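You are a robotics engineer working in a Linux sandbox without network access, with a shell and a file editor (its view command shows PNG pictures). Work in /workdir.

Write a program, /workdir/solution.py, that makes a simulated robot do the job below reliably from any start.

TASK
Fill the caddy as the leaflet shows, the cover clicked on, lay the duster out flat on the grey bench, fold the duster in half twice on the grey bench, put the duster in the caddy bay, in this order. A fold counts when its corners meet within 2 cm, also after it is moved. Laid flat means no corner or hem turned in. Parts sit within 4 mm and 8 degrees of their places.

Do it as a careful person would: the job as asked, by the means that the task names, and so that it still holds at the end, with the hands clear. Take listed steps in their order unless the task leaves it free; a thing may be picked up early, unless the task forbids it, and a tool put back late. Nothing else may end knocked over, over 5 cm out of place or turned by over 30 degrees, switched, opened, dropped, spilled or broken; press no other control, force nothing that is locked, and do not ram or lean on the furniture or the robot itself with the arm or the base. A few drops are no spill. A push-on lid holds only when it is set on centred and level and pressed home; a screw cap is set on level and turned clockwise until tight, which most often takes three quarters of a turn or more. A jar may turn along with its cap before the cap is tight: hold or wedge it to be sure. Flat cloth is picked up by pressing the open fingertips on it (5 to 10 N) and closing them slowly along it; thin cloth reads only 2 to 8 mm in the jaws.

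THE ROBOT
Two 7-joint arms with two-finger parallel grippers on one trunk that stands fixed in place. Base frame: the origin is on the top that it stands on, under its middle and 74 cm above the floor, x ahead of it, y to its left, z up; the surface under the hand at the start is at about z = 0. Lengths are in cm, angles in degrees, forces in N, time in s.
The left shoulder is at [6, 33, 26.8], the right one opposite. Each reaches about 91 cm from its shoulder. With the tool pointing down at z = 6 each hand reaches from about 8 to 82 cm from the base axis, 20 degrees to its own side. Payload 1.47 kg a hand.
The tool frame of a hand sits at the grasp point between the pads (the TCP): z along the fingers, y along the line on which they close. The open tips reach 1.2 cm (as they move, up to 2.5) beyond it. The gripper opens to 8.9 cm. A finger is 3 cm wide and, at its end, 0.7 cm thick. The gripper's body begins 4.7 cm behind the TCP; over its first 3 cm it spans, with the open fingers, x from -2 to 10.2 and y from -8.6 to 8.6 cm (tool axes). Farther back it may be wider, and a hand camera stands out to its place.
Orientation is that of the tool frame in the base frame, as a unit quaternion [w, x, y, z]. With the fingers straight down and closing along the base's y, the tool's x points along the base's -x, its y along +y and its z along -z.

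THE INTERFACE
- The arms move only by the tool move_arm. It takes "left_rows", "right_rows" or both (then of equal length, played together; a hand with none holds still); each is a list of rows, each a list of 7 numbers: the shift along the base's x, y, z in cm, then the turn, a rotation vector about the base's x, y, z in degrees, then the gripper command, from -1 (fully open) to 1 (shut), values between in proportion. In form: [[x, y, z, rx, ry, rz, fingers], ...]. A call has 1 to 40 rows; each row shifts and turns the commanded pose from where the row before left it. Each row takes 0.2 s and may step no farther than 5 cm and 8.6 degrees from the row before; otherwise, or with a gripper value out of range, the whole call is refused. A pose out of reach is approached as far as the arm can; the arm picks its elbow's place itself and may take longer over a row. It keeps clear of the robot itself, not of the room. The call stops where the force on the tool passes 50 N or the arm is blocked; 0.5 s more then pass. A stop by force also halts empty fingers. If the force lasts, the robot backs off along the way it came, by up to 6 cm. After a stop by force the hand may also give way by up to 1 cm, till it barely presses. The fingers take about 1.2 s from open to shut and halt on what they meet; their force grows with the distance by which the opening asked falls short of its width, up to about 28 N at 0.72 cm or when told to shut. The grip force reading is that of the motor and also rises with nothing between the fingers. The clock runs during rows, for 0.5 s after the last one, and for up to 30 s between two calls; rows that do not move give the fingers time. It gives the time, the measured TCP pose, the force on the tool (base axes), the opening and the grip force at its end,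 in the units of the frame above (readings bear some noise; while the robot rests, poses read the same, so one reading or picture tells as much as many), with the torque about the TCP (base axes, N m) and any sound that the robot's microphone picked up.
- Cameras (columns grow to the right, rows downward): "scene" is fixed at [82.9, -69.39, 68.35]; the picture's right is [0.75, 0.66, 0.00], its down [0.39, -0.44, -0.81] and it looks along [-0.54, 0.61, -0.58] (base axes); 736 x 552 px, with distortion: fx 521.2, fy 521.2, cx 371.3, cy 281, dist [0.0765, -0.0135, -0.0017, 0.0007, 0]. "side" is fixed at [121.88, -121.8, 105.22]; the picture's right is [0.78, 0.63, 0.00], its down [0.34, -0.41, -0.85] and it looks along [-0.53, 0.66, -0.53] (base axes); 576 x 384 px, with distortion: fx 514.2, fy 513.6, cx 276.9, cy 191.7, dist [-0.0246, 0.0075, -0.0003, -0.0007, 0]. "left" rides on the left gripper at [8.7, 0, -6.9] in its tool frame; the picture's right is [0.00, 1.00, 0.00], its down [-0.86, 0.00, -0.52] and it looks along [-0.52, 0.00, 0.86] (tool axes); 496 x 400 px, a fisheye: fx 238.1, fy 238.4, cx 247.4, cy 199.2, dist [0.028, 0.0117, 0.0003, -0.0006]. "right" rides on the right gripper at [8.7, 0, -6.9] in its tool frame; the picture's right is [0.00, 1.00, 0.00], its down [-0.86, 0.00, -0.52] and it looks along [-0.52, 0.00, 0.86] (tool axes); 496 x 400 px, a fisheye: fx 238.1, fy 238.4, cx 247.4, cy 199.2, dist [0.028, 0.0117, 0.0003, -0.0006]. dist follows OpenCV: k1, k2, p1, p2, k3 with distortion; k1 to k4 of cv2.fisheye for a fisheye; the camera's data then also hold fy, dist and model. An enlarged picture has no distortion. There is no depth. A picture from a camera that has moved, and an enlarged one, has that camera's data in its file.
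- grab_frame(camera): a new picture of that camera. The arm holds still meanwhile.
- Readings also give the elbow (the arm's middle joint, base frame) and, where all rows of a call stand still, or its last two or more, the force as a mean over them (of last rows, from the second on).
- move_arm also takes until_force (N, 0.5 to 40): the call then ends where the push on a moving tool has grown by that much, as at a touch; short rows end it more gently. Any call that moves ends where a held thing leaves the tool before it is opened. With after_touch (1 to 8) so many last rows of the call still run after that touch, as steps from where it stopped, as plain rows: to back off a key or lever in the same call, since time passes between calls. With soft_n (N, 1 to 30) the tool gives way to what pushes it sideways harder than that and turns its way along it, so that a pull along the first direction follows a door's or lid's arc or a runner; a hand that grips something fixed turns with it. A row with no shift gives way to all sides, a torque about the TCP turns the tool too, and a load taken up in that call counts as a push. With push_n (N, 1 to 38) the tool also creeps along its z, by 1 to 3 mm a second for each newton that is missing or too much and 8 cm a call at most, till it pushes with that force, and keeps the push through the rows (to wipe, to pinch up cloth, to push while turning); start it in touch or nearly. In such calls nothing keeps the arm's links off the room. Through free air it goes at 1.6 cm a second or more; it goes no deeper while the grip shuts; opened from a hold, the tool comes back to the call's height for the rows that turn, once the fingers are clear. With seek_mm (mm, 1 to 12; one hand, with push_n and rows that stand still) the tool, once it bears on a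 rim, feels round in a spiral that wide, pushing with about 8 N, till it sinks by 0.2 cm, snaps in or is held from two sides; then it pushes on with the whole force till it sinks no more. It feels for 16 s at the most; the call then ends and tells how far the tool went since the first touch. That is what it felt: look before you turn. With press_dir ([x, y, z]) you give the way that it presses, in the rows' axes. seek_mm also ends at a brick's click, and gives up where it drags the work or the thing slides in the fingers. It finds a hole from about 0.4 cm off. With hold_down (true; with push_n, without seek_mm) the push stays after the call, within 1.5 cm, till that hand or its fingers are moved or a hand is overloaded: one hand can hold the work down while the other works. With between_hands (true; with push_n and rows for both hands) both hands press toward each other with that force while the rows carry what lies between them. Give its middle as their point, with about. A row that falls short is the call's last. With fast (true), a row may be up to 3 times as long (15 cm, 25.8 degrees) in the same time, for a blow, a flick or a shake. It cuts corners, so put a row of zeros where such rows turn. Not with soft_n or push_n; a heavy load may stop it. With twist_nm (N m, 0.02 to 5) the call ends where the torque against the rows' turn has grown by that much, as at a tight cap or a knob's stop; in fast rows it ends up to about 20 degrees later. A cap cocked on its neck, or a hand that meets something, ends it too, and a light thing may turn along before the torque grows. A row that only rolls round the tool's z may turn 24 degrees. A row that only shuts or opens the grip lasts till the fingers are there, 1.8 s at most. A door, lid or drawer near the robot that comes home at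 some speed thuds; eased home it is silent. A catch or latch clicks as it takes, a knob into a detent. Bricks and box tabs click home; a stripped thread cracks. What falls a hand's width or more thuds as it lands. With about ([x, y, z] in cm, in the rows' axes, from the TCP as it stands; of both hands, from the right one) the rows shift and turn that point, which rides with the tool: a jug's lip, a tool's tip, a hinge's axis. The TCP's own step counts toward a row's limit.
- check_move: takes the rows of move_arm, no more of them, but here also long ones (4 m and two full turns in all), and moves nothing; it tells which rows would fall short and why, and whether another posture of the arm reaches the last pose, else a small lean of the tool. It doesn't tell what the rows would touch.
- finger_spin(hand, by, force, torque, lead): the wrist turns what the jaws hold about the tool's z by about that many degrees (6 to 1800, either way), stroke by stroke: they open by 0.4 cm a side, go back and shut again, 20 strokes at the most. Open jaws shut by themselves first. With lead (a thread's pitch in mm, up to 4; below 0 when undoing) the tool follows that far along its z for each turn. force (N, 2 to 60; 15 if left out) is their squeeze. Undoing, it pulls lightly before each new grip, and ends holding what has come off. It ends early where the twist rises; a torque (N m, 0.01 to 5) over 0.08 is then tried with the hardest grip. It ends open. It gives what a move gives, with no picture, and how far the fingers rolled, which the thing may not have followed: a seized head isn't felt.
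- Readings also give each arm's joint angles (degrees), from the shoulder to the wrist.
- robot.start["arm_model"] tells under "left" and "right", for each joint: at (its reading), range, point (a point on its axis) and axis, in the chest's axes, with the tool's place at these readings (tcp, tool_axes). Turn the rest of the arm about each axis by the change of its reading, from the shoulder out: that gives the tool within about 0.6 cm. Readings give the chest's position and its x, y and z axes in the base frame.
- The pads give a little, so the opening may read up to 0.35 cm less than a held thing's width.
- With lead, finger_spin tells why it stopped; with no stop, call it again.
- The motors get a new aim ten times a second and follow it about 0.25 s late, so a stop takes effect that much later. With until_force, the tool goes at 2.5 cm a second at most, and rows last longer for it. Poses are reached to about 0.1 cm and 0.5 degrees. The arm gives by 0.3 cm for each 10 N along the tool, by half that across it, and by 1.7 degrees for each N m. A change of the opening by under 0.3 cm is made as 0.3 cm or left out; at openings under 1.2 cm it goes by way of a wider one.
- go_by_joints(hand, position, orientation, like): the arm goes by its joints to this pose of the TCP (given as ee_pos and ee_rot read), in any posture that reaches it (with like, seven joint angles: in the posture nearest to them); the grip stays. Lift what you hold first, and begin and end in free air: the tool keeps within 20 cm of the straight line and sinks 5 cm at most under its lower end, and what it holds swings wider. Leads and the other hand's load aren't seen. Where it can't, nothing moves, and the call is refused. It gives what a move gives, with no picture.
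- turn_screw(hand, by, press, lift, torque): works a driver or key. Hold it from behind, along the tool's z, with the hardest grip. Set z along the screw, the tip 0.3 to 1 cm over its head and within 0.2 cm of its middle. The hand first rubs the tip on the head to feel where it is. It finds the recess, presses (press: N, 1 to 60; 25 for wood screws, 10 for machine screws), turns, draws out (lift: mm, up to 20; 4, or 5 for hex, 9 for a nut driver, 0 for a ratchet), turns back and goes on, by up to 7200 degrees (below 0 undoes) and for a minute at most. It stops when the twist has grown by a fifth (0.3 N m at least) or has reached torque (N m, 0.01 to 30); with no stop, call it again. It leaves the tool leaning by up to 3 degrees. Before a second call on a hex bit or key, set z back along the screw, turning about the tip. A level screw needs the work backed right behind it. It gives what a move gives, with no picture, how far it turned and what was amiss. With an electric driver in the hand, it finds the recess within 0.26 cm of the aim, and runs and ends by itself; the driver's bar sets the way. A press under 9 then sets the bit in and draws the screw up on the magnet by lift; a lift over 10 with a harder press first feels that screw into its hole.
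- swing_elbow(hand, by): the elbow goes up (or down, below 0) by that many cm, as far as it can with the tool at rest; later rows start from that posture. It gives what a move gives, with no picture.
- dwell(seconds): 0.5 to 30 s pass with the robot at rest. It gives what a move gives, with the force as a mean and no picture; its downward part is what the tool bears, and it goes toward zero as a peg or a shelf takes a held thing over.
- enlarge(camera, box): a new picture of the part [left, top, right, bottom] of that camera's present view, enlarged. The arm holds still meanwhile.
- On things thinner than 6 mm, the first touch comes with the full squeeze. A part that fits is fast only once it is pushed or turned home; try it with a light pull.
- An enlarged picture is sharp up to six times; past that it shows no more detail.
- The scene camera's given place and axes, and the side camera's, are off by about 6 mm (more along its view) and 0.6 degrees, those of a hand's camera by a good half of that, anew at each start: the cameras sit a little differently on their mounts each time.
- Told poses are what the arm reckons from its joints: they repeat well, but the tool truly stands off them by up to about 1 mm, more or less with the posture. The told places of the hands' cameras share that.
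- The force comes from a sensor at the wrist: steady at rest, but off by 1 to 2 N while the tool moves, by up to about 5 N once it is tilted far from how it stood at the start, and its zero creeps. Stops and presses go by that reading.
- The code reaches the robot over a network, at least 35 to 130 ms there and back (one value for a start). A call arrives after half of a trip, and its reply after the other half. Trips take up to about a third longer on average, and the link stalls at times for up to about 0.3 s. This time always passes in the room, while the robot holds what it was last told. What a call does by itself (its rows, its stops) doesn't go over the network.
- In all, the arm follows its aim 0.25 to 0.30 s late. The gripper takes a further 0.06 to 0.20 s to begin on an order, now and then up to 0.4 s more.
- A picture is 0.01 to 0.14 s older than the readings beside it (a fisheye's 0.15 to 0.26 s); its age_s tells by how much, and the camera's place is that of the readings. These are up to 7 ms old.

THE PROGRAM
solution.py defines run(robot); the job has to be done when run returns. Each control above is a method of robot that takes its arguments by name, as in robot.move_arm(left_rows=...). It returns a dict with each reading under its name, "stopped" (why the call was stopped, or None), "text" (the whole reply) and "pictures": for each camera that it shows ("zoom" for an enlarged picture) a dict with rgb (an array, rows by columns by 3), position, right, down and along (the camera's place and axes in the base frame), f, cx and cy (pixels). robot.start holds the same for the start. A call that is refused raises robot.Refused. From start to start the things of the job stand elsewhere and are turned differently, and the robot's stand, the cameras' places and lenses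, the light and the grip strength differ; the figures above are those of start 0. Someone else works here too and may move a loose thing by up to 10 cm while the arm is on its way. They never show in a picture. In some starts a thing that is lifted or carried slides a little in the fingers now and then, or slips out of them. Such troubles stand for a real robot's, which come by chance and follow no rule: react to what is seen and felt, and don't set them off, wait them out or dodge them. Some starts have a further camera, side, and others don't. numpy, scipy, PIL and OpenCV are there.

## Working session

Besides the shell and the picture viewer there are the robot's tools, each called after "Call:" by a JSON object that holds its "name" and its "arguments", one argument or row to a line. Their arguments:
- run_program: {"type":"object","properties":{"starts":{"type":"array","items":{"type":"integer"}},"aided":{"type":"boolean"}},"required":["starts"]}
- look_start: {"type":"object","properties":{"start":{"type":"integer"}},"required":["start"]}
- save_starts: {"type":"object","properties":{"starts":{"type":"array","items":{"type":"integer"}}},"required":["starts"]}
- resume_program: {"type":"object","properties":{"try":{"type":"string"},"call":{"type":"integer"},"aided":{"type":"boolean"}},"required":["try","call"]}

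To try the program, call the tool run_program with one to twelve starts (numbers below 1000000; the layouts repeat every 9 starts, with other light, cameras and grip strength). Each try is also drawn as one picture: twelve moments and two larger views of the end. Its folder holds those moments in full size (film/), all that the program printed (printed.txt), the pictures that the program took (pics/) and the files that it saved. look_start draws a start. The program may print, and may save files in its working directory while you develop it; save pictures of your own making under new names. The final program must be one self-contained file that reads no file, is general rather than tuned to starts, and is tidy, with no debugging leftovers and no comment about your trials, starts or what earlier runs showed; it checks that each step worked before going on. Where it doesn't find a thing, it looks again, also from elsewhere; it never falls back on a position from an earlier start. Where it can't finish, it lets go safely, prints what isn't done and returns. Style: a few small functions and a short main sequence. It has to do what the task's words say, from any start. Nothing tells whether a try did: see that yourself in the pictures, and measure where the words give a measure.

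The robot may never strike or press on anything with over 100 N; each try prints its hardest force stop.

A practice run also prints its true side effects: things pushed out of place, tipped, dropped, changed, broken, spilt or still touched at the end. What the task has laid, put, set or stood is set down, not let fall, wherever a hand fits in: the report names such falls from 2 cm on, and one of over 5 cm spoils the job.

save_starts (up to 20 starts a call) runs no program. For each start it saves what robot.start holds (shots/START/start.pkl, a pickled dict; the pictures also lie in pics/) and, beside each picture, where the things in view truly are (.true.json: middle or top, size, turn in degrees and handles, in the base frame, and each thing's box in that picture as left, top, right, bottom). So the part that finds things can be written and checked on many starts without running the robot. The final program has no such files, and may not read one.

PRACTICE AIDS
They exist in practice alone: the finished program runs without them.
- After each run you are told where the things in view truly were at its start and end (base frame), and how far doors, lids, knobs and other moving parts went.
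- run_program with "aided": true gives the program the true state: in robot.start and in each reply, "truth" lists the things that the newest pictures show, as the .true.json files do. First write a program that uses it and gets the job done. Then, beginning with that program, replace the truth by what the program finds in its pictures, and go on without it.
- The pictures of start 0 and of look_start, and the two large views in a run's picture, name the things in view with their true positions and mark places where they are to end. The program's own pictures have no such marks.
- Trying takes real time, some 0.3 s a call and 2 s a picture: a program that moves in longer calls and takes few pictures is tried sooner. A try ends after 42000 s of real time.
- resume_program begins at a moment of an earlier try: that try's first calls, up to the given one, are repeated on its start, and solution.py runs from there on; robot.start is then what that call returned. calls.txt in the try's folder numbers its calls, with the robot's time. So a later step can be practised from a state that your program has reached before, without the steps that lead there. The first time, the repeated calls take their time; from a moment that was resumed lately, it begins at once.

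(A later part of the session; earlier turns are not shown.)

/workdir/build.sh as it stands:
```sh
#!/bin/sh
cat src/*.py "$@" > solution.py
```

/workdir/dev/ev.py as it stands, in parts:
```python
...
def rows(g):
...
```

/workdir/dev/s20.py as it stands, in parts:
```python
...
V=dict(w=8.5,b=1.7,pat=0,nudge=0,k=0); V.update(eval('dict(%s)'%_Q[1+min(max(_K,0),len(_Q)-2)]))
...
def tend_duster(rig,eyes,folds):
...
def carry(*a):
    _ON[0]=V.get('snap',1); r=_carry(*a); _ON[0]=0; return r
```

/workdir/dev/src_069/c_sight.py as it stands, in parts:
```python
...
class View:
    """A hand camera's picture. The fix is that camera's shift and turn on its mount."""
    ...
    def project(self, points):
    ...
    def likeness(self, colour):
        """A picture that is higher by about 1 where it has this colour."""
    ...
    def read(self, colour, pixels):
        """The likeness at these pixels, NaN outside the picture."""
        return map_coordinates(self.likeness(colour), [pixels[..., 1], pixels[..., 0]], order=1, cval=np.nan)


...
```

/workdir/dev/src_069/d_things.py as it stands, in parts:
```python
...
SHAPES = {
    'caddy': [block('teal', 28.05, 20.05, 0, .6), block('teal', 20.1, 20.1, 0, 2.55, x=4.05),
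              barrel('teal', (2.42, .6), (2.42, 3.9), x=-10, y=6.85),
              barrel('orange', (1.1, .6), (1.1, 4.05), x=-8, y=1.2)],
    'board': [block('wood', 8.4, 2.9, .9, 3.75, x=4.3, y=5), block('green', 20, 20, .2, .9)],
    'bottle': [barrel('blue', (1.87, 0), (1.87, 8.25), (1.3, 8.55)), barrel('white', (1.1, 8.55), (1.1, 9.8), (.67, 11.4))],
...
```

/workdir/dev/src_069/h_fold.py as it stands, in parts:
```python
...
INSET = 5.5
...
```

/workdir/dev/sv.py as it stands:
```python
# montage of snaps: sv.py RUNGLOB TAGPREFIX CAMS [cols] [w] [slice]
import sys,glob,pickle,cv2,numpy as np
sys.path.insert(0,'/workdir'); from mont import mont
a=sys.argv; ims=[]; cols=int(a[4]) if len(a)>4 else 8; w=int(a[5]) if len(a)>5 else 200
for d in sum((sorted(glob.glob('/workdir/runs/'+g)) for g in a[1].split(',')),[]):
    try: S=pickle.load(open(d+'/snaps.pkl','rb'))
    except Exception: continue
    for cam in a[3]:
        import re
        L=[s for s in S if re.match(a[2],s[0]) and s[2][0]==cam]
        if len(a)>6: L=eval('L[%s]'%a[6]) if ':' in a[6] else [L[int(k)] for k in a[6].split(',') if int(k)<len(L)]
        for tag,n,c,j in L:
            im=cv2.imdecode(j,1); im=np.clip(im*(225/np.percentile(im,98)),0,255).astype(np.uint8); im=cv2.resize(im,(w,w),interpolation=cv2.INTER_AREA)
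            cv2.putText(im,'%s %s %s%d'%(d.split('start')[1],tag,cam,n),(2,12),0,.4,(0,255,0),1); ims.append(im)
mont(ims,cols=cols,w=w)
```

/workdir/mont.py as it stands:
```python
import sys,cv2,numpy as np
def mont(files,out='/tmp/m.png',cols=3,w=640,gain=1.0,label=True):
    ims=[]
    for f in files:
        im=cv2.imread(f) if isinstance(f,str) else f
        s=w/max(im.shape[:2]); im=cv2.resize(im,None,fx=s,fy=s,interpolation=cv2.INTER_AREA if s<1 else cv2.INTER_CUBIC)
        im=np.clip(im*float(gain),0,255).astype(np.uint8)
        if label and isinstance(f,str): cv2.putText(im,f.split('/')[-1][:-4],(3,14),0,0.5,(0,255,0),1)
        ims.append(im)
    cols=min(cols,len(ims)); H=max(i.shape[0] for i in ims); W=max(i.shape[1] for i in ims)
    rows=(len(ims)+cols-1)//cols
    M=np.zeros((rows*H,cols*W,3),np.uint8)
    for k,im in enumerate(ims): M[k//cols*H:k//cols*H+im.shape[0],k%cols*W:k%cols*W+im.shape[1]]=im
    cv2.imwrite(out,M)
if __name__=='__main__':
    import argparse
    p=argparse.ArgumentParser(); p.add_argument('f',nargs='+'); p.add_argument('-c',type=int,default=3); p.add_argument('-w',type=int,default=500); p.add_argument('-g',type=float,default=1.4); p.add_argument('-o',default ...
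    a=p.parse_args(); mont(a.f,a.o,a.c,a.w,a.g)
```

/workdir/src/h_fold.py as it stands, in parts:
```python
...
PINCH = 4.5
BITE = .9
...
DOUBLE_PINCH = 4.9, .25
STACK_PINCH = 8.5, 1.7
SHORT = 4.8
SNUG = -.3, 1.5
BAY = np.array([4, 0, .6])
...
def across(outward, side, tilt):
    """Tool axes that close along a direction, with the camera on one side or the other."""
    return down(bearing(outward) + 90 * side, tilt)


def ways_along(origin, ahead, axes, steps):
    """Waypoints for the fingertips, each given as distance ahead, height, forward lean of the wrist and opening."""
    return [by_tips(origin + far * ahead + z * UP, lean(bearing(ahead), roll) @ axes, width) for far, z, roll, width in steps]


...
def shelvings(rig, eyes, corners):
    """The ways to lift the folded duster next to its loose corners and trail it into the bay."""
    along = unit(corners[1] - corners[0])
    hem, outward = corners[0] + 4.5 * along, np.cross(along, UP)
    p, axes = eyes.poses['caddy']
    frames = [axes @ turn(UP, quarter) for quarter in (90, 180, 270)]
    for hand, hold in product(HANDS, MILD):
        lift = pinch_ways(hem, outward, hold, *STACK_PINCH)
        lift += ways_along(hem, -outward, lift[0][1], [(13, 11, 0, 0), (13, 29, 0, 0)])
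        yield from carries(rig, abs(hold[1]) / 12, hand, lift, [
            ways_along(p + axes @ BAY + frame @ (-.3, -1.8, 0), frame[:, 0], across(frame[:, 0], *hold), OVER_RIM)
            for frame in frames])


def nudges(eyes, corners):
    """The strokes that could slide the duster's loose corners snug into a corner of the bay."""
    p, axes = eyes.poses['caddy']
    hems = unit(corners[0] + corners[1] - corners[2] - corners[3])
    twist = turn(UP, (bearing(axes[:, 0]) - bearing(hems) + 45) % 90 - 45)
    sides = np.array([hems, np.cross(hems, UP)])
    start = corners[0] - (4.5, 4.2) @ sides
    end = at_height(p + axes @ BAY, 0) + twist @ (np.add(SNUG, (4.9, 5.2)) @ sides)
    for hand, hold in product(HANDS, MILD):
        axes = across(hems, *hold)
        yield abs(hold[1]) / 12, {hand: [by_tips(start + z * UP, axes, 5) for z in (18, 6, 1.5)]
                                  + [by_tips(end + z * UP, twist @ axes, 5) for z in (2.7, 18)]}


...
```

```bash
cd /workdir; for r in 082 083 084; do grep SNAP runs/${r}*/log.txt | sed -E 's/.*SNAP c//' | cut -c1-120; echo; done; python3 dev/sv.py '082*,083*,084*' '.*' left 6 230 '[0,2,3,7,9,11]' 2>&1 | tail -3; tail -8 dev/sv.py
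```

```text
 [43.2 10.3  1.5] [[40.3,14.3,0.3],[41.1,12.9,1.8],[40.2,14.5,1.8],[39.4,14.1,1.2]]
 [43.3 10.5  3.1] [[40.2,14.3,0.3],[41.3,13.4,2.7],[40.9,15.0,1.2],[40.0,14.2,0.9]]
 [46.4 10.  11.1] [[44.3,12.8,5.9],[44.4,12.9,10.6],[44.2,14.5,8.9],[43.6,13.5,7.6]]
 [46.4 10.1 29. ] [[44.3,12.9,23.8],[44.5,12.9,28.5],[44.3,14.5,26.8],[43.7,13.5,25.5]]
 [52.3 41.4 29.7] [[50.0,44.0,24.1],[50.1,44.0,29.1],[49.8,45.6,27.4],[49.4,44.5,26.0]]
 [52.3 41.2 11.6] [[49.9,43.8,6.1],[50.1,43.8,11.1],[49.7,45.4,9.4],[49.3,44.3,7.9]]
 [46.3 41.3  7.6] [[44.0,43.9,2.1],[44.1,43.9,7.1],[43.8,45.5,5.4],[43.4,44.4,4.0]]
 [41.8 41.2  5.6] [[38.8,43.8,0.9],[39.7,43.8,5.1],[39.3,45.4,3.4],[38.9,44.3,2.0]]
 [33.2 41.1  5. ] [[31.5,44.3,0.9],[31.0,43.8,4.5],[30.7,45.3,2.8],[30.3,44.3,1.3]]
 [33.9 41.2  2.9] [[31.6,44.5,0.8],[31.6,43.7,2.9],[30.7,45.2,2.5],[29.6,44.2,1.9]]
 [34.1 41.3  2.8] [[31.6,44.5,0.8],[31.8,43.7,2.9],[30.8,45.2,2.6],[29.6,44.2,2.0]]

 [42.  10.4  1.3] [[40.6,14.0,0.2],[41.0,13.0,1.8],[39.9,14.5,0.9],[39.6,13.9,0.5]]
 [41.9 10.5  3. ] [[41.3,14.2,1.3],[40.9,13.2,3.5],[40.2,14.8,2.4],[40.5,14.1,1.1]]
 [46.5 10.1 11. ] [[45.8,13.7,9.3],[45.5,12.6,11.5],[44.7,14.3,10.4],[45.0,13.6,9.1]]
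 [46.3 10.1 29.1] [[45.7,13.8,27.3],[45.3,12.7,29.6],[44.6,14.3,28.4],[44.8,13.7,27.1]]
 [52.3 41.1 29.6] [[51.3,44.8,27.8],[51.1,43.6,30.1],[50.2,45.2,29.0],[50.5,44.6,27.6]]
 [52.2 41.3 11.6] [[51.2,44.9,9.8],[51.1,43.7,12.1],[50.1,45.3,11.0],[50.5,44.7,9.7]]
 [46.3 41.1  7.7] [[45.4,44.8,5.9],[45.2,43.6,8.2],[44.3,45.2,7.0],[44.6,44.6,5.7]]
 [41.7 41.2  5.7] [[40.8,44.9,3.9],[40.6,43.6,6.2],[39.7,45.3,5.0],[40.0,44.7,3.7]]
 [33.3 41.2  5. ] [[32.3,44.9,3.2],[32.1,43.7,5.5],[31.2,45.3,4.4],[31.5,44.7,3.1]]
 [33.9 41.2  2.8] [[32.9,45.0,1.0],[32.7,43.6,3.3],[31.8,45.2,2.2],[32.0,44.6,0.9]]
 [33.9 41.2  2.7] [[32.7,44.8,1.0],[32.7,43.6,3.2],[31.7,45.2,2.1],[31.8,44.5,0.9]]

 [42.6 10.3  1.4] [[40.5,14.1,0.2],[40.6,12.9,1.4],[39.7,14.5,1.5],[39.6,14.1,0.7]]
 [42.5 10.6  3.1] [[41.4,14.0,0.4],[40.7,13.1,2.6],[39.8,14.7,1.7],[40.1,14.0,0.3]]
 [46.4 10.1 11.1] [[45.3,13.5,8.5],[44.6,12.6,10.7],[43.7,14.2,9.8],[44.0,13.5,8.3]]
 [46.3 10.1 29. ] [[45.4,13.5,26.4],[44.6,12.6,28.6],[43.7,14.2,27.7],[44.1,13.5,26.2]]
 [52.3 41.2 29.7] [[51.2,44.4,26.8],[50.4,43.6,29.2],[49.4,45.1,28.2],[49.8,44.4,26.8]]
 [52.3 41.2 11.6] [[51.2,44.4,8.7],[50.3,43.5,11.1],[49.5,45.0,10.0],[49.8,44.3,8.6]]
 [46.3 41.2  7.6] [[45.2,44.4,4.7],[44.3,43.5,7.1],[43.4,45.0,6.1],[43.7,44.3,4.7]]
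 [41.8 41.2  5.6] [[40.7,44.4,2.7],[39.8,43.6,5.1],[38.9,45.1,4.1],[39.2,44.4,2.7]]
 [33.2 41.1  5. ] [[32.1,44.4,2.2],[31.2,43.5,4.5],[30.3,45.0,3.5],[30.7,44.3,2.1]]
 [33.9 41.2  2.8] [[33.1,43.6,0.8],[32.0,43.5,2.4],[31.1,45.1,1.3],[30.8,44.2,0.9]]
 [34.  41.2  2.5] [[33.3,43.6,0.8],[32.0,43.5,2.2],[31.1,45.0,1.2],[30.8,44.0,0.9]]

    if len(a)>6: L=eval('L[%s]'%a[6]) if ':' in a[6] else [L[int(k)] for k in a[6].split(',') if int(k)<len(L)]
                                                                                                 ~~~^^^
ValueError: invalid literal for int() with base 10: '[0'
    for cam in a[3]:
        import re
        L=[s for s in S if re.match(a[2],s[0]) and s[2][0]==cam]
        if len(a)>6: L=eval('L[%s]'%a[6]) if ':' in a[6] else [L[int(k)] for k in a[6].split(',') if int(k)<len(L)]
        for tag,n,c,j in L:
            im=cv2.imdecode(j,1); im=np.clip(im*(225/np.percentile(im,98)),0,255).astype(np.uint8); im=cv2.resize(im,(w,w),interpolation=cv2.INTER_AREA)
            cv2.putText(im,'%s %s %s%d'%(d.split('start')[1],tag,cam,n),(2,12),0,.4,(0,255,0),1); ims.append(im)
mont(ims,cols=cols,w=w)
```

```bash
cd /workdir && python3 dev/sv.py '082*,083*,084*' '.*' ls 6 230 '1,2,8'
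```

```text
(no output)
```

View /tmp/m.png

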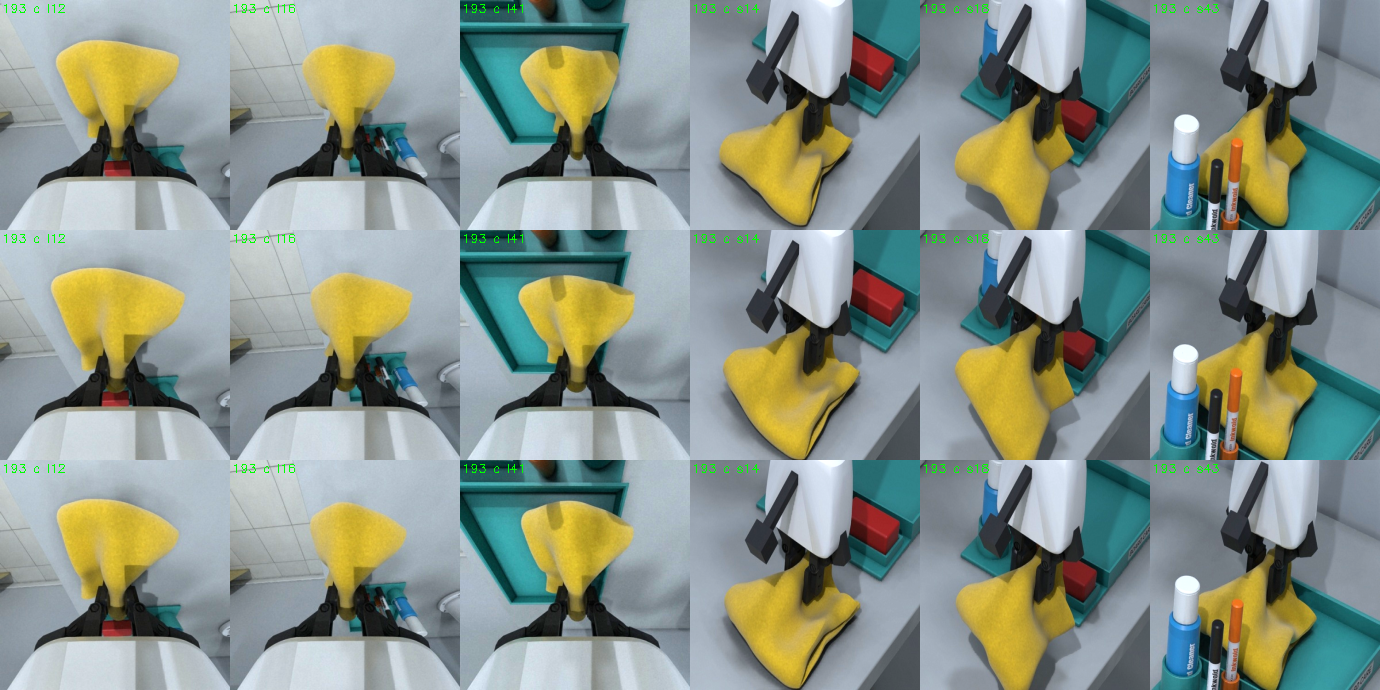

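```bash
cd /workdir && cat >> dev/s20.py <<'EOF'
def pinch_ways(hem, outward, hold, width=PINCH, bite=BITE):
    r=-V.get('roll',0)
    return ways_along(hem - bite * outward, -outward, across(outward, *hold),
                      [(9, 18, 0, width), (width / 2, 5, r, width), (width / 2, .5, r, width), (width - .3, 3.5, 0, 0)])
EOF
cat > q.txt <<'EOF'
85
run='063_start193',b=0,snap=0
run='063_start193',b=-.3,w=8.8,roll=5,snap=0
run='063_start193',b=.4,roll=5,snap=0
run='063_start193',b=-.5,w=8.8,snap=0
EOF
./build.sh dev/spy.py dev/cspy.py dev/s20.py
```

```text
(no output)
```

Call:
{"name": "resume_program", "arguments": {
  "try": "063_start193",
  "call": 388,
  "aided": true
}}

```text
start 193: the program ran to its end; ended at 881 s after 22 calls; force stops 0; side effects: none; picture: runs/085_start193/film.png
truly, at the start (base frame, cm): pump bottle middle [30.5, -35.4, 6.6], turned 86.0 degrees; slim black marker middle [31.3, -23.5, 6.9], turned 86.0 degrees; slim orange marker middle [30.9, -28.9, 6.9], turned 86.0 degrees; red eraser middle [41.1, -27.1, 2.5], turned 86.0 degrees; pump cover middle [40.4, -37.1, 2.6], turned 86.0 degrees; duster middle [27.4, 2.8, 2.0], its own corners [[36.1, 7.5, 0.3], [35.7, -2.5, 0.4], [17.6, -3.1, 0.3], [26.1, 14.9, 0.6]], 29% lying open; grey bench top [12.6, -2.0, 0.0], turned -90.0 degrees; caddy bay top [37.6, 39.0, 0.6], turned 90.0 degrees; small parts board middle [35.8, -30.8, 1.9], turned 86.0 degrees; cleaning caddy middle [37.6, 35.0, 2.0], turned 90.0 degrees
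truly, at the end (base frame, cm): pump bottle middle [31.1, 25.3, 6.3], turned 104.0 degrees; slim black marker middle [36.8, 23.2, 6.2], turned 89.0 degrees; slim orange marker middle [36.8, 27.4, 6.2], turned 98.0 degrees; red eraser middle [43.6, 25.5, 2.2], turned 0.0 degrees; pump cover middle [31.1, 25.3, 10.8], turned 54.0 degrees; duster middle [38.4, 38.5, 1.8], its own corners [[31.6, 44.9, 1.0], [31.5, 43.5, 3.1], [31.3, 45.8, 2.0], [30.9, 45.2, 1.7]], 26% lying open; grey bench top [12.6, -2.0, 0.0], turned -90.0 degrees; caddy bay top [37.9, 39.4, 0.6], turned 90.0 degrees; cleaning caddy middle [37.9, 35.4, 2.0], turned 90.0 degrees; board eraser middle [68.0, 64.6, 25.9], turned 0.0 degrees
run='063_start193',b=0,snap=0  1.0, 0.1|  0.4, 0.6|  0.0,-1.1| MAX 1.7 [0.3 1.  1.4 2.6]
carry 1.96  0.7, 0.4|  0.2, 0.9|  0.2,-1.4| MAX 2.3 [1.  1.7 2.  3.1]
```

Call:
{"name": "resume_program", "arguments": {
  "try": "063_start193",
  "call": 388,
  "aided": true
}}

```text
start 193: the program ran to its end; ended at 880 s after 21 calls; force stops 0; side effects: none; picture: runs/086_start193/film.png
truly, at the start (base frame, cm): pump bottle middle [30.5, -35.4, 6.6], turned 86.0 degrees; slim black marker middle [31.3, -23.5, 6.9], turned 86.0 degrees; slim orange marker middle [30.9, -28.9, 6.9], turned 86.0 degrees; red eraser middle [41.1, -27.1, 2.5], turned 86.0 degrees; pump cover middle [40.4, -37.1, 2.6], turned 86.0 degrees; duster middle [27.4, 2.8, 2.0], its own corners [[36.1, 7.5, 0.3], [35.7, -2.5, 0.4], [17.6, -3.1, 0.3], [26.1, 14.9, 0.6]], 29% lying open; grey bench top [12.6, -2.0, 0.0], turned -90.0 degrees; caddy bay top [37.6, 39.0, 0.6], turned 90.0 degrees; small parts board middle [35.8, -30.8, 1.9], turned 86.0 degrees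; cleaning caddy middle [37.6, 35.0, 2.0], turned 90.0 degrees
truly, at the end (base frame, cm): pump bottle middle [31.1, 25.3, 6.3], turned 104.0 degrees; slim black marker middle [36.8, 23.2, 6.2], turned 89.0 degrees; slim orange marker middle [36.8, 27.4, 6.2], turned 98.0 degrees; red eraser middle [43.6, 25.5, 2.2], turned 0.0 degrees; pump cover middle [31.1, 25.3, 10.8], turned 54.0 degrees; duster middle [38.7, 38.6, 1.7], its own corners [[31.8, 45.2, 0.9], [31.8, 43.7, 3.0], [31.4, 45.8, 2.0], [31.0, 45.5, 1.5]], 26% lying open; grey bench top [12.6, -2.0, 0.0], turned -90.0 degrees; caddy bay top [37.9, 39.4, 0.6], turned 90.0 degrees; cleaning caddy middle [37.9, 35.4, 2.0], turned 90.0 degrees; board eraser middle [68.0, 64.6, 25.9], turned 0.0 degrees
run='063_start193',b=-.3,w=8.8,roll=5,snap=0  1.0, 0.1|  0.4, 0.6|  0.0,-1.1| MAX 1.7 [0.3 1.  1.4 2.6]
carry 1.71  0.8, 0.4|  0.3, 0.6|  0.1,-1.5| MAX 2.1 [0.9 1.5 2.  3. ]
```

Call:
{"name": "resume_program", "arguments": {
  "try": "063_start193",
  "call": 388,
  "aided": true
}}

```text
start 193: the program ran to its end; ended at 882 s after 22 calls; force stops 0; side effects: none; picture: runs/087_start193/film.png
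truly, at the start (base frame, cm): pump bottle middle [30.5, -35.4, 6.6], turned 86.0 degrees; slim black marker middle [31.3, -23.5, 6.9], turned 86.0 degrees; slim orange marker middle [30.9, -28.9, 6.9], turned 86.0 degrees; red eraser middle [41.1, -27.1, 2.5], turned 86.0 degrees; pump cover middle [40.4, -37.1, 2.6], turned 86.0 degrees; duster middle [27.4, 2.8, 2.0], its own corners [[36.1, 7.5, 0.3], [35.7, -2.5, 0.4], [17.6, -3.1, 0.3], [26.1, 14.9, 0.6]], 29% lying open; grey bench top [12.6, -2.0, 0.0], turned -90.0 degrees; caddy bay top [37.6, 39.0, 0.6], turned 90.0 degrees; small parts board middle [35.8, -30.8, 1.9], turned 86.0 degrees; cleaning caddy middle [37.6, 35.0, 2.0], turned 90.0 degrees
truly, at the end (base frame, cm): pump bottle middle [31.1, 25.3, 6.3], turned 104.0 degrees; slim black marker middle [36.8, 23.2, 6.2], turned 89.0 degrees; slim orange marker middle [36.8, 27.4, 6.2], turned 98.0 degrees; red eraser middle [43.6, 25.5, 2.2], turned 0.0 degrees; pump cover middle [31.1, 25.3, 10.8], turned 54.0 degrees; duster middle [38.0, 38.4, 1.8], its own corners [[31.0, 44.9, 0.9], [31.2, 43.6, 3.2], [31.3, 45.8, 2.1], [30.6, 45.2, 1.7]], 26% lying open; grey bench top [12.6, -2.0, 0.0], turned -90.0 degrees; caddy bay top [37.9, 39.4, 0.6], turned 90.0 degrees; cleaning caddy middle [37.9, 35.4, 2.0], turned 90.0 degrees; board eraser middle [68.0, 64.6, 25.9], turned 0.0 degrees
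run='063_start193',b=.4,roll=5,snap=0  1.0, 0.1|  0.4, 0.6|  0.0,-1.1| MAX 1.7 [0.3 1.  1.4 2.6]
carry 2.20  0.4, 0.3| -0.4, 0.9| -0.1,-1.3| MAX 2.2 [0.9 1.7 2.1 3.2]
```

Call:
{"name": "resume_program", "arguments": {
  "try": "063_start193",
  "call": 388,
  "aided": true
}}

```text
start 193: the program ran to its end; ended at 880 s after 21 calls; force stops 0; side effects: none; picture: runs/088_start193/film.png
truly, at the start (base frame, cm): pump bottle middle [30.5, -35.4, 6.6], turned 86.0 degrees; slim black marker middle [31.3, -23.5, 6.9], turned 86.0 degrees; slim orange marker middle [30.9, -28.9, 6.9], turned 86.0 degrees; red eraser middle [41.1, -27.1, 2.5], turned 86.0 degrees; pump cover middle [40.4, -37.1, 2.6], turned 86.0 degrees; duster middle [27.4, 2.8, 2.0], its own corners [[36.1, 7.5, 0.3], [35.7, -2.5, 0.4], [17.6, -3.1, 0.3], [26.1, 14.9, 0.6]], 29% lying open; grey bench top [12.6, -2.0, 0.0], turned -90.0 degrees; caddy bay top [37.6, 39.0, 0.6], turned 90.0 degrees; small parts board middle [35.8, -30.8, 1.9], turned 86.0 degrees; cleaning caddy middle [37.6, 35.0, 2.0], turned 90.0 degrees
truly, at the end (base frame, cm): pump bottle middle [31.1, 25.3, 6.3], turned 104.0 degrees; slim black marker middle [36.8, 23.2, 6.2], turned 89.0 degrees; slim orange marker middle [36.8, 27.4, 6.2], turned 98.0 degrees; red eraser middle [43.6, 25.5, 2.2], turned 0.0 degrees; pump cover middle [31.1, 25.3, 10.8], turned 54.0 degrees; duster middle [39.4, 38.4, 1.8], its own corners [[33.0, 45.3, 0.9], [32.6, 43.6, 3.0], [32.4, 45.8, 2.0], [32.1, 45.4, 1.5]], 26% lying open; grey bench top [12.6, -2.0, 0.0], turned -90.0 degrees; caddy bay top [37.9, 39.4, 0.6], turned 90.0 degrees; cleaning caddy middle [37.9, 35.4, 2.0], turned 90.0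 degrees; board eraser middle [68.0, 64.6, 25.9], turned 0.0 degrees
run='063_start193',b=-.5,w=8.8,snap=0  1.0, 0.1|  0.4, 0.6|  0.0,-1.1| MAX 1.7 [0.3 1.  1.4 2.6]
carry 1.93  0.9, 0.2|  0.5, 0.6|  0.6,-1.7| MAX 2.2 [0.9 1.5 2.  3. ]
```

```bash
cd /workdir
sed -i 's/^STACK_PINCH = 8.5, 1.7/STACK_PINCH = 8.7, .2\nINSET = 4.5/; s/corners\[0\] + 4.5 \* along/corners[0] + INSET * along/; s/frame @ (-.3, -1.8, 0)/frame @ (0, INSET - 6.3, 0)/' src/h_fold.py
cat > q.txt <<'EOF'
89
run='063_start193',b=.2,w=8.7,snap=0,nudge=1,g=dict(INSET=3)
run='063_start193',b=.2,w=8.7,snap=0,nudge=1,g=dict(INSET=6.5)
run='063_start193',b=.2,w=8.7,snap=0,nudge=1,g=dict(INSET=8.5)
EOF
./build.sh dev/spy.py dev/cspy.py dev/s20.py
```

```text
(no output)
```

Call:
{"name": "resume_program", "arguments": {
  "try": "063_start193",
  "call": 388,
  "aided": true
}}

```text
start 193: the program ran to its end; ended at 911 s after 36 calls; force stops 0; side effects: none; picture: runs/089_start193/film.png
truly, at the start (base frame, cm): pump bottle middle [30.5, -35.4, 6.6], turned 86.0 degrees; slim black marker middle [31.3, -23.5, 6.9], turned 86.0 degrees; slim orange marker middle [30.9, -28.9, 6.9], turned 86.0 degrees; red eraser middle [41.1, -27.1, 2.5], turned 86.0 degrees; pump cover middle [40.4, -37.1, 2.6], turned 86.0 degrees; duster middle [27.4, 2.8, 2.0], its own corners [[36.1, 7.5, 0.3], [35.7, -2.5, 0.4], [17.6, -3.1, 0.3], [26.1, 14.9, 0.6]], 29% lying open; grey bench top [12.6, -2.0, 0.0], turned -90.0 degrees; caddy bay top [37.6, 39.0, 0.6], turned 90.0 degrees; small parts board middle [35.8, -30.8, 1.9], turned 86.0 degrees; cleaning caddy middle [37.6, 35.0, 2.0], turned 90.0 degrees
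truly, at the end (base frame, cm): pump bottle middle [31.1, 25.4, 6.3], turned 104.0 degrees; slim black marker middle [36.8, 23.2, 6.2], turned 89.0 degrees; slim orange marker middle [36.8, 27.5, 6.2], turned 98.0 degrees; red eraser middle [43.6, 25.5, 2.2], turned 0.0 degrees; pump cover middle [31.1, 25.4, 10.8], turned 54.0 degrees; duster middle [35.7, 42.0, 1.9], its own corners [[29.2, 48.7, 0.9], [28.7, 47.8, 3.3], [29.0, 49.4, 3.5], [29.5, 48.8, 2.3]], 25% lying open; grey bench top [12.6, -2.0, 0.0], turned -90.0 degrees; caddy bay top [37.9, 39.5, 0.6], turned 90.0 degrees; cleaning caddy middle [37.9, 35.5, 2.0], turned 90.0 degrees; board eraser middle [68.0, 64.6, 25.9], turned 0.0 degrees
run='063_start193',b=.2,w=8.7,snap=0,nudge=1,g=dict(INSET=3)  1.0, 0.1|  0.4, 0.6|  0.0,-1.1| MAX 1.7 [0.3 1.  1.4 2.6]
carry 2.17  0.1, 0.7|  0.0, 1.0|  0.2,-1.2| MAX 2.2 [0.9 1.7 2.3 3. ]
nudge -0.3, 0.1|  0.1, 0.7|  0.6,-0.8| MAX 1.6 [0.9 2.3 3.5 3.3]
```

Call:
{"name": "resume_program", "arguments": {
  "try": "063_start193",
  "call": 388,
  "aided": true
}}

```text
start 193: the program ran to its end; ended at 915 s after 36 calls; force stops 0; side effects: none; picture: runs/090_start193/film.png
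truly, at the start (base frame, cm): pump bottle middle [30.5, -35.4, 6.6], turned 86.0 degrees; slim black marker middle [31.3, -23.5, 6.9], turned 86.0 degrees; slim orange marker middle [30.9, -28.9, 6.9], turned 86.0 degrees; red eraser middle [41.1, -27.1, 2.5], turned 86.0 degrees; pump cover middle [40.4, -37.1, 2.6], turned 86.0 degrees; duster middle [27.4, 2.8, 2.0], its own corners [[36.1, 7.5, 0.3], [35.7, -2.5, 0.4], [17.6, -3.1, 0.3], [26.1, 14.9, 0.6]], 29% lying open; grey bench top [12.6, -2.0, 0.0], turned -90.0 degrees; caddy bay top [37.6, 39.0, 0.6], turned 90.0 degrees; small parts board middle [35.8, -30.8, 1.9], turned 86.0 degrees; cleaning caddy middle [37.6, 35.0, 2.0], turned 90.0 degrees
truly, at the end (base frame, cm): pump bottle middle [31.1, 25.3, 6.3], turned 104.0 degrees; slim black marker middle [36.8, 23.2, 6.2], turned 89.0 degrees; slim orange marker middle [36.8, 27.4, 6.2], turned 98.0 degrees; red eraser middle [43.6, 25.5, 2.2], turned 0.0 degrees; pump cover middle [31.1, 25.3, 10.8], turned 54.0 degrees; duster middle [36.1, 41.8, 1.8], its own corners [[28.9, 48.7, 0.9], [29.3, 47.8, 3.2], [29.9, 49.0, 2.9], [28.9, 48.7, 1.8]], 26% lying open; grey bench top [12.6, -2.0, 0.0], turned -90.0 degrees; caddy bay top [37.9, 39.4, 0.6], turned 90.0 degrees; cleaning caddy middle [37.9, 35.4, 2.0], turned 90.0 degrees; board eraser middle [68.0, 64.6, 25.9], turned 0.0 degrees
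run='063_start193',b=.2,w=8.7,snap=0,nudge=1,g=dict(INSET=6.5)  1.0, 0.1|  0.4, 0.6|  0.0,-1.1| MAX 1.7 [0.3 1.  1.4 2.6]
carry 1.99  0.1, 0.3| -0.7, 0.6| -0.8,-1.2| MAX 1.8 [1.  1.7 2.  3.1]
nudge  0.0, 0.0| -1.0, 0.2| -0.3,-0.9| MAX 1.3 [0.9 1.8 2.9 3.2]
```

Call:
{"name": "resume_program", "arguments": {
  "try": "063_start193",
  "call": 388,
  "aided": true
}}

```text
start 193: the program ran to its end; ended at 926 s after 42 calls; force stops 0; side effects: none; picture: runs/091_start193/film.png
truly, at the start (base frame, cm): pump bottle middle [30.5, -35.4, 6.6], turned 86.0 degrees; slim black marker middle [31.3, -23.5, 6.9], turned 86.0 degrees; slim orange marker middle [30.9, -28.9, 6.9], turned 86.0 degrees; red eraser middle [41.1, -27.1, 2.5], turned 86.0 degrees; pump cover middle [40.4, -37.1, 2.6], turned 86.0 degrees; duster middle [27.4, 2.8, 2.0], its own corners [[36.1, 7.5, 0.3], [35.7, -2.5, 0.4], [17.6, -3.1, 0.3], [26.1, 14.9, 0.6]], 29% lying open; grey bench top [12.6, -2.0, 0.0], turned -90.0 degrees; caddy bay top [37.6, 39.0, 0.6], turned 90.0 degrees; small parts board middle [35.8, -30.8, 1.9], turned 86.0 degrees; cleaning caddy middle [37.6, 35.0, 2.0], turned 90.0 degrees
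truly, at the end (base frame, cm): pump bottle middle [31.1, 25.3, 6.3], turned 104.0 degrees; slim black marker middle [36.8, 23.2, 6.2], turned 89.0 degrees; slim orange marker middle [36.8, 27.4, 6.2], turned 98.0 degrees; red eraser middle [43.6, 25.5, 2.2], turned 0.0 degrees; pump cover middle [31.1, 25.3, 10.8], turned 54.0 degrees; duster middle [36.4, 41.8, 1.8], its own corners [[29.2, 48.6, 0.9], [29.7, 47.7, 3.2], [29.9, 49.1, 3.0], [29.1, 48.7, 1.6]], 27% lying open; grey bench top [12.6, -2.0, 0.0], turned -90.0 degrees; caddy bay top [37.9, 39.4, 0.6], turned 90.0 degrees; cleaning caddy middle [37.9, 35.4, 2.0], turned 90.0 degrees; board eraser middle [68.0, 64.6, 25.9], turned 0.0 degrees
run='063_start193',b=.2,w=8.7,snap=0,nudge=1,g=dict(INSET=8.5)  1.0, 0.1|  0.4, 0.6|  0.0,-1.1| MAX 1.7 [0.3 1.  1.4 2.6]
carry 1.99  0.1, 0.4| -0.5, 0.9| -0.8,-1.1| MAX 2.0 [1.  1.6 2.  3.1]
nudge  0.1, 0.1| -0.7, 0.4| -0.4,-0.9| MAX 1.4 [0.9 1.6 3.  3.2]
```

```bash
cd /workdir && sed -i 's/^INSET = 4.5/INSET = 6/; s/^SNUG = -.3, 1.5/SNUG = -.3, 1.3/; s/corners\[0\] - (4.5, 4.2) @ sides/corners[0] - (4.8, 4.8) @ sides/; s/np.add(SNUG, (4.9, 5.2))/np.add(SNUG, 4.6)/' src/h_fold.py
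awk '/find eraser|PRINT|fit . \[.eraser|move_arm/' runs/069_start212/log.txt | sed -n '/slipped/,/not in the fingers/p' | sed -E 's/stopped in.*//' | cut -c1-130 | head -50; grep -B8 -m1 slipped runs/069_start212/log.txt | cut -c1-200
```

```text
[330 #176] PRINT Setback (placing the eraser): it slipped out of the fingers
[354 #188] fit 2 ['eraser'] [ 0.  0. -0.] 0.00
[364 #195] find eraser None None 0.00
[373 #201] find eraser None None 0.00
[395 #211] find eraser None None 0.00
[405 #217] find eraser None None 0.00
[411 #221] find eraser None None 0.00
[422 #229] find eraser None None 0.00
[433 #236] find eraser None None 0.00
[451 #243] find eraser None None 0.00
[464 #250] find eraser None None 0.00
[482 #257] find eraser None None 0.00
[487 #261] find eraser None None 0.00
[493 #265] find eraser None None 0.00
[508 #273] find eraser [45.51 15.92  3.49] yaw -159 up -1.00 0.55
[519 #277] fit 1 ['eraser'] [-0.   0.1 -0. ] 0.33
[520 #279] fit 1 ['eraser'] [ 0.08  0.2  -0.  ] 0.27
[520 #279] PRINT Setback (placing the eraser): the eraser has moved
[543 #291] fit 2 ['eraser'] [ 0.  0. -0.] 0.00
[553 #297] find eraser [43.44 17.03  3.12] yaw -69 up -1.00 0.32
[569 #304] find eraser [45.37 15.37  0.73] yaw -160 up 1.00 0.26
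[582 #311] find eraser None None 0.00
[602 #320] find eraser None None 0.00
[609 #324] find eraser [45.58 16.04  3.32] yaw -159 up -1.00 0.48
[621 #327] fit 1 ['eraser'] [ 0.02 -0.   -0.  ] 0.33
[623 #329] fit 1 ['eraser'] [ 0.01  0.03 -0.  ] 0.26
[623 #329] PRINT Setback (placing the eraser): the eraser has moved
[649 #341] fit 2 ['eraser'] [0. 0. 0.] 0.00
[668 #351] find eraser [45.69 16.02  3.19] yaw -159 up -1.00 0.44
[680 #358] find eraser [48.02 15.42  3.96] yaw -68 up -1.00 0.15
[694 #365] find eraser None None 0.00
[703 #370] find eraser None None 0.00
[716 #377] find eraser None None 0.00
[730 #385] find eraser [45.62 16.03  3.12] yaw -159 up -1.00 0.43
[742 #392] find eraser None None 0.00
[754 #398] find eraser None None 0.00
[765 #405] find eraser [45.66 15.96  3.16] yaw 21 up -1.00 0.56
[773 #408] fit 1 ['eraser'] [-0.   0.1 -0. ] 0.32
[775 #410] fit 1 ['eraser'] [0.03 0.22 0.  ] 0.27
[775 #410] PRINT Setback (placing the eraser): the eraser has moved
[786 #416] fit 2 ['eraser'] [0. 0. 0.] 0.00
[799 #423] find eraser None None 0.00
[816 #431] find eraser [45.72 15.87  3.08] yaw -159 up -1.00 0.40
[831 #438] find eraser None None 0.00
[854 #447] find eraser None None 0.00
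[862 #453] find eraser None None 0.00
[878 #460] find eraser None None 0.00
[891 #467] find eraser None None 0.00
[903 #473] find eraser None None 0.00
[916 #480] find eraser [43.78 14.58  5.03] yaw -66 up -1.00 0.27
[310 #165] fit 2 ['caddy'] [ 0.04 -0.03 -0.  ] 0.70
[310 #165] fit 2 ['orange marker'] [-0.06 -0.04  0.09] 0.93
[310 #165] chose 5.38 ['left'] room [4.25]
[310 #165] chose 5.38 ['left'] room [4.25]
[316 #168] fit 1 ['eraser'] [-0.03 -0.07 -0.  ] 0.78
[318 #170] fit 1 ['eraser'] [-0.05 -0.41  0.  ] 0.80
[318 #171]   move_arm {'until_force': 5} l [ 43.1  -24.52   5.19] F[-0.3 -0.7 -0.2] w5.28 
[325 #175]   move_arm {} l [43.96 24.99 13.23] F[ 0.1 -0.4 -0.4] w1.83 stopped in row 17 (left hand): the held thing left the tool;
[330 #176] PRINT Setback (placing the eraser): it slipped out of the fingers
```

```bash
cd /workdir && for s in 209 210; do echo == $s; sed '/SEE/,$d' runs/069_start$s/log.txt | grep -E "fit 2 \['caddy|PRINT|push_n|fit 2 \['eraser" | sed -E "s/\{'push_n'[^}]*\}/PUSH/" | cut -c1-150; done
```

```text
== 209
[140 #70] fit 2 ['caddy'] [0.07 0.14 0.  ] 0.72
[182 #91] fit 2 ['caddy'] [-0.07  0.04  0.  ] 0.72
[188 #97]   move_arm PUSH l [46.74 24.52 15.02] F[-1.4  0.6 10.3] w0.0 
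[190 #98]   move_arm PUSH l [46.78 24.48 15.  ] F[-3.4  0.4 17.6] w0.0 
[193 #99]   move_arm PUSH l [46.82 24.42 14.91] F[-6.5  1.6 25.5] w0.0  heard: snap
[210 #105] fit 2 ['caddy'] [ 0.01 -0.03  0.  ] 0.75
[248 #127] fit 2 ['caddy'] [ 0.   -0.01  0.  ] 0.68
[280 #142]   move_arm PUSH l [51.41 21.61  9.75] F[ 1.4 -3.2  6.9] w1.37  the left tool went since the first touch: [-0.54, -0.25, -0.01]
[311 #150] fit 2 ['caddy'] [-0.37 -0.32 -0.  ] 0.65
[338 #165]   move_arm PUSH l [55.48 14.82  4.86] F[-0.8  0.2  0.7] w3.61 stopped in row 3 (left hand): it sank and bears again, or is the left tool we
[353 #173] fit 2 ['caddy'] [0.14 0.15 0.  ] 0.58
[353 #173] fit 2 ['eraser'] [-0.04 -0.19 -0.12] 0.72
== 210
[160 #74] fit 2 ['caddy'] [ 0.07  0.04 -0.  ] 0.74
[194 #90]   move_arm PUSH l [46.54 24.27 12.17] F[-0.5  0.   1.6] w2.81 stopped in row 3 (left hand): it sank and bears again, or is the left tool wen
[207 #97] fit 2 ['caddy'] [ 0.04  0.01 -0.  ] 0.75
[214 #103]   move_arm PUSH l [46.66 24.19 15.06] F[-1.9  0.3 10.5] w0.0 
[216 #104]   move_arm PUSH l [46.72 24.14 14.96] F[-3.8  0.3 17.8] w0.0  heard: snap
[233 #110] fit 2 ['caddy'] [-0.1  -0.04 -0.  ] 0.77
[256 #125]   move_arm PUSH l [48.82 18.62  9.32] F[-0.5  0.   1.5] w1.35 stopped in row 3 (left hand): it sank and bears again, or is the left tool we
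[271 #133] fit 2 ['caddy'] [-0.03 -0.08 -0.  ] 0.69
[315 #154] fit 2 ['caddy'] [ 0.04  0.03 -0.  ] 0.68
[325 #159] PRINT Setback (placing the eraser): the eraser has moved
[337 #165] fit 2 ['caddy'] [-0.06 -0.01  0.  ] 0.64
[337 #165] fit 2 ['eraser'] [0. 0. 0.] 0.00
[379 #187] PRINT Setback (placing the eraser): the eraser needs another grip
[398 #195] fit 2 ['caddy'] [-0.11  0.03  0.  ] 0.72
[398 #195] fit 2 ['eraser'] [0. 0. 0.] 0.00
[456 #226] fit 2 ['caddy'] [-0.05  0.09 -0.  ] 0.59
[456 #226] fit 2 ['eraser'] [ 0.08 -0.17 -0.31] 0.86
```

```bash
cd /workdir && for d in runs/05[0-9]_* runs/06[0-39]_*; do [ -f $d/log.txt ] || continue; grep -q "find board" $d/log.txt || continue; echo -n "${d#runs/} "; grep PRINT $d/log.txt | grep -v "folding" | sed -E 's/.*PRINT Setback \(placing the ([a-z]+)[^)]*\): (the [a-z]+( marker)? )?(.{1,12}).*/\1:\4/; s/.*PRINT (.*)/\1/' | tr '\n' '|'; echo; done > /tmp/sb.txt; wc -l < /tmp/sb.txt; grep -c slipped /tmp/sb.txt; grep -E "slipped|Not" /tmp/sb.txt | cut -c1-250; grep -l "duster): it slipped" runs/05[0-9]_*/log.txt runs/06[0-39]_*/log.txt | wc -l
```

```text
132
14
050_start81 orange:it slipped o|
055_start96 bottle:it slipped o|
055_start98 bottle:it slipped o|cover:has moved|cover:it slipped o|cover:is not in th|cover:no safe way |cover:is not to be|cover:is not to be|cover:is not in th|cover:is not in th|Not done: placing the cover|
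055_start99 eraser:it slipped o|
057_start117 cover:has moved|eraser:it slipped o|eraser:is not in th|eraser:is not in th|eraser:it slipped o|eraser:is not in it|eraser:no safe way |eraser:no safe way |
057_start119 bottle:it slipped o|bottle:no safe way |bottle:no safe way |bottle:no safe way |bottle:no safe way |bottle:no safe way |bottle:no safe way |bottle:no safe way |Not done: placing the bottle|
058_start134 bottle:it slipped o|
059_start141 bottle:it slipped o|orange:it slipped o|orange:it slipped o|orange:is not in it|orange:has moved|orange:has moved|orange:has moved|orange:has moved|orange:has moved|Not done: placing the orange marker|
059_start146 eraser:it slipped o|eraser:needs anothe|eraser:is not in th|eraser:it slipped o|
059_start150 bottle:it slipped o|
060_start160 cover:has moved|eraser:it slipped o|
063_start191 eraser:it slipped o|
069_start203 bottle:it slipped o|eraser:it slipped o|
069_start212 eraser:it slipped o|eraser:has moved|eraser:has moved|eraser:has moved|eraser:has moved|eraser:has moved|eraser:has moved|eraser:needs anothe|eraser:is not in th|
8
```

```bash
cd /workdir && ls dev/*.py | tr '\n' ' '; cat dev/vload.py; cat > dev/pv.py <<'EOF'
# python3 dev/pv.py RUN NAME x,y,z n1,n2,.. : crops of the views round a point, with the likeness maps
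exec(open('/workdir/dev/vload.py').read())
D=pickle.load(open('/workdir/runs/%s/views.pkl'%sys.argv[1],'rb')); P=np.array(eval(sys.argv[3]),float); N=eval('[%s]'%sys.argv[4]); rows=[[] for _ in range(1+len(SHAPES[sys.argv[2]]))]
for v in D:
    if v['n'] not in N: continue
    V=View(v['pic'],v['hand'],v['fix']); c=V.project(P); r=V.picture['f']*6/np.linalg.norm(P-V.origin); g=np.linspace(-r,r,200).astype(np.float32); X,Y=np.meshgrid(g+np.float32(c[0]),g+np.float32(c[1]))
    rows[0].append(cv2.remap(v['pic']['rgb'],X,Y,cv2.INTER_LINEAR)[...,::-1].copy())
    for k,p in enumerate(SHAPES[sys.argv[2]]):
        L=cv2.remap(V.likeness(p.colour).astype(np.float32),X,Y,cv2.INTER_LINEAR,borderMode=cv2.BORDER_REPLICATE); rows[k+1].append(cv2.cvtColor(np.clip(110+100*(L-np.median(L)),0,255).astype(np.uint8),cv2.COLOR_GRAY2BGR))
mont(sum(rows,[]),cols=len(rows[0]),w=180)
EOF
./build.sh; python3 dev/pv.py 069_start212 eraser 45.6,16,1.6 270,271,272,273,277,279,297,304,351
```

```text
dev/c3.py dev/cspy.py dev/cv.py dev/dry10.py dev/dry11.py dev/dry9.py dev/e1.py dev/e10.py dev/e11.py dev/e12.py dev/e13.py dev/e14.py dev/e15.py dev/e16.py dev/e17.py dev/e18.py dev/e19.py dev/e2.py dev/e20.py dev/e21.py dev/e3.py dev/e4.py dev/e5.py dev/e6.py dev/e7.py dev/e8.py dev/e9.py dev/ev.py dev/ev2.py dev/ev3.py dev/ev4.py dev/ev5.py dev/ev6.py dev/ev7.py dev/ev8.py dev/ev9.py dev/f1v.py dev/fe.py dev/h9.py dev/kin.py dev/lib0.py dev/mock.py dev/p1.py dev/p2.py dev/p3.py dev/p4.py dev/p5.py dev/p6.py dev/pl.py dev/pl2.py dev/plib.py dev/pw.py dev/pw2.py dev/s1.py dev/s10.py dev/s11.py dev/s12.py dev/s13.py dev/s14.py dev/s15.py dev/s16.py dev/s17.py dev/s18.py dev/s19.py dev/s2.py dev/s20.py dev/s3.py dev/s5.py dev/s6.py dev/s7.py dev/s8.py dev/s9.py dev/sim.py dev/spy.py dev/sv.py dev/vis0.py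 dev/vload.py import pickle,glob,sys,time
sys.path.insert(0,'/workdir')
from mont import mont
for f in sorted(glob.glob('/workdir/src/*.py')): exec(open(f).read())
np.set_printoptions(precision=2,suppress=True,linewidth=200)
def data():
    for f in sorted(glob.glob('/workdir/runs/036*/views.pkl')): yield f.split('/')[-2][-2:],pickle.load(open(f,'rb'))
```

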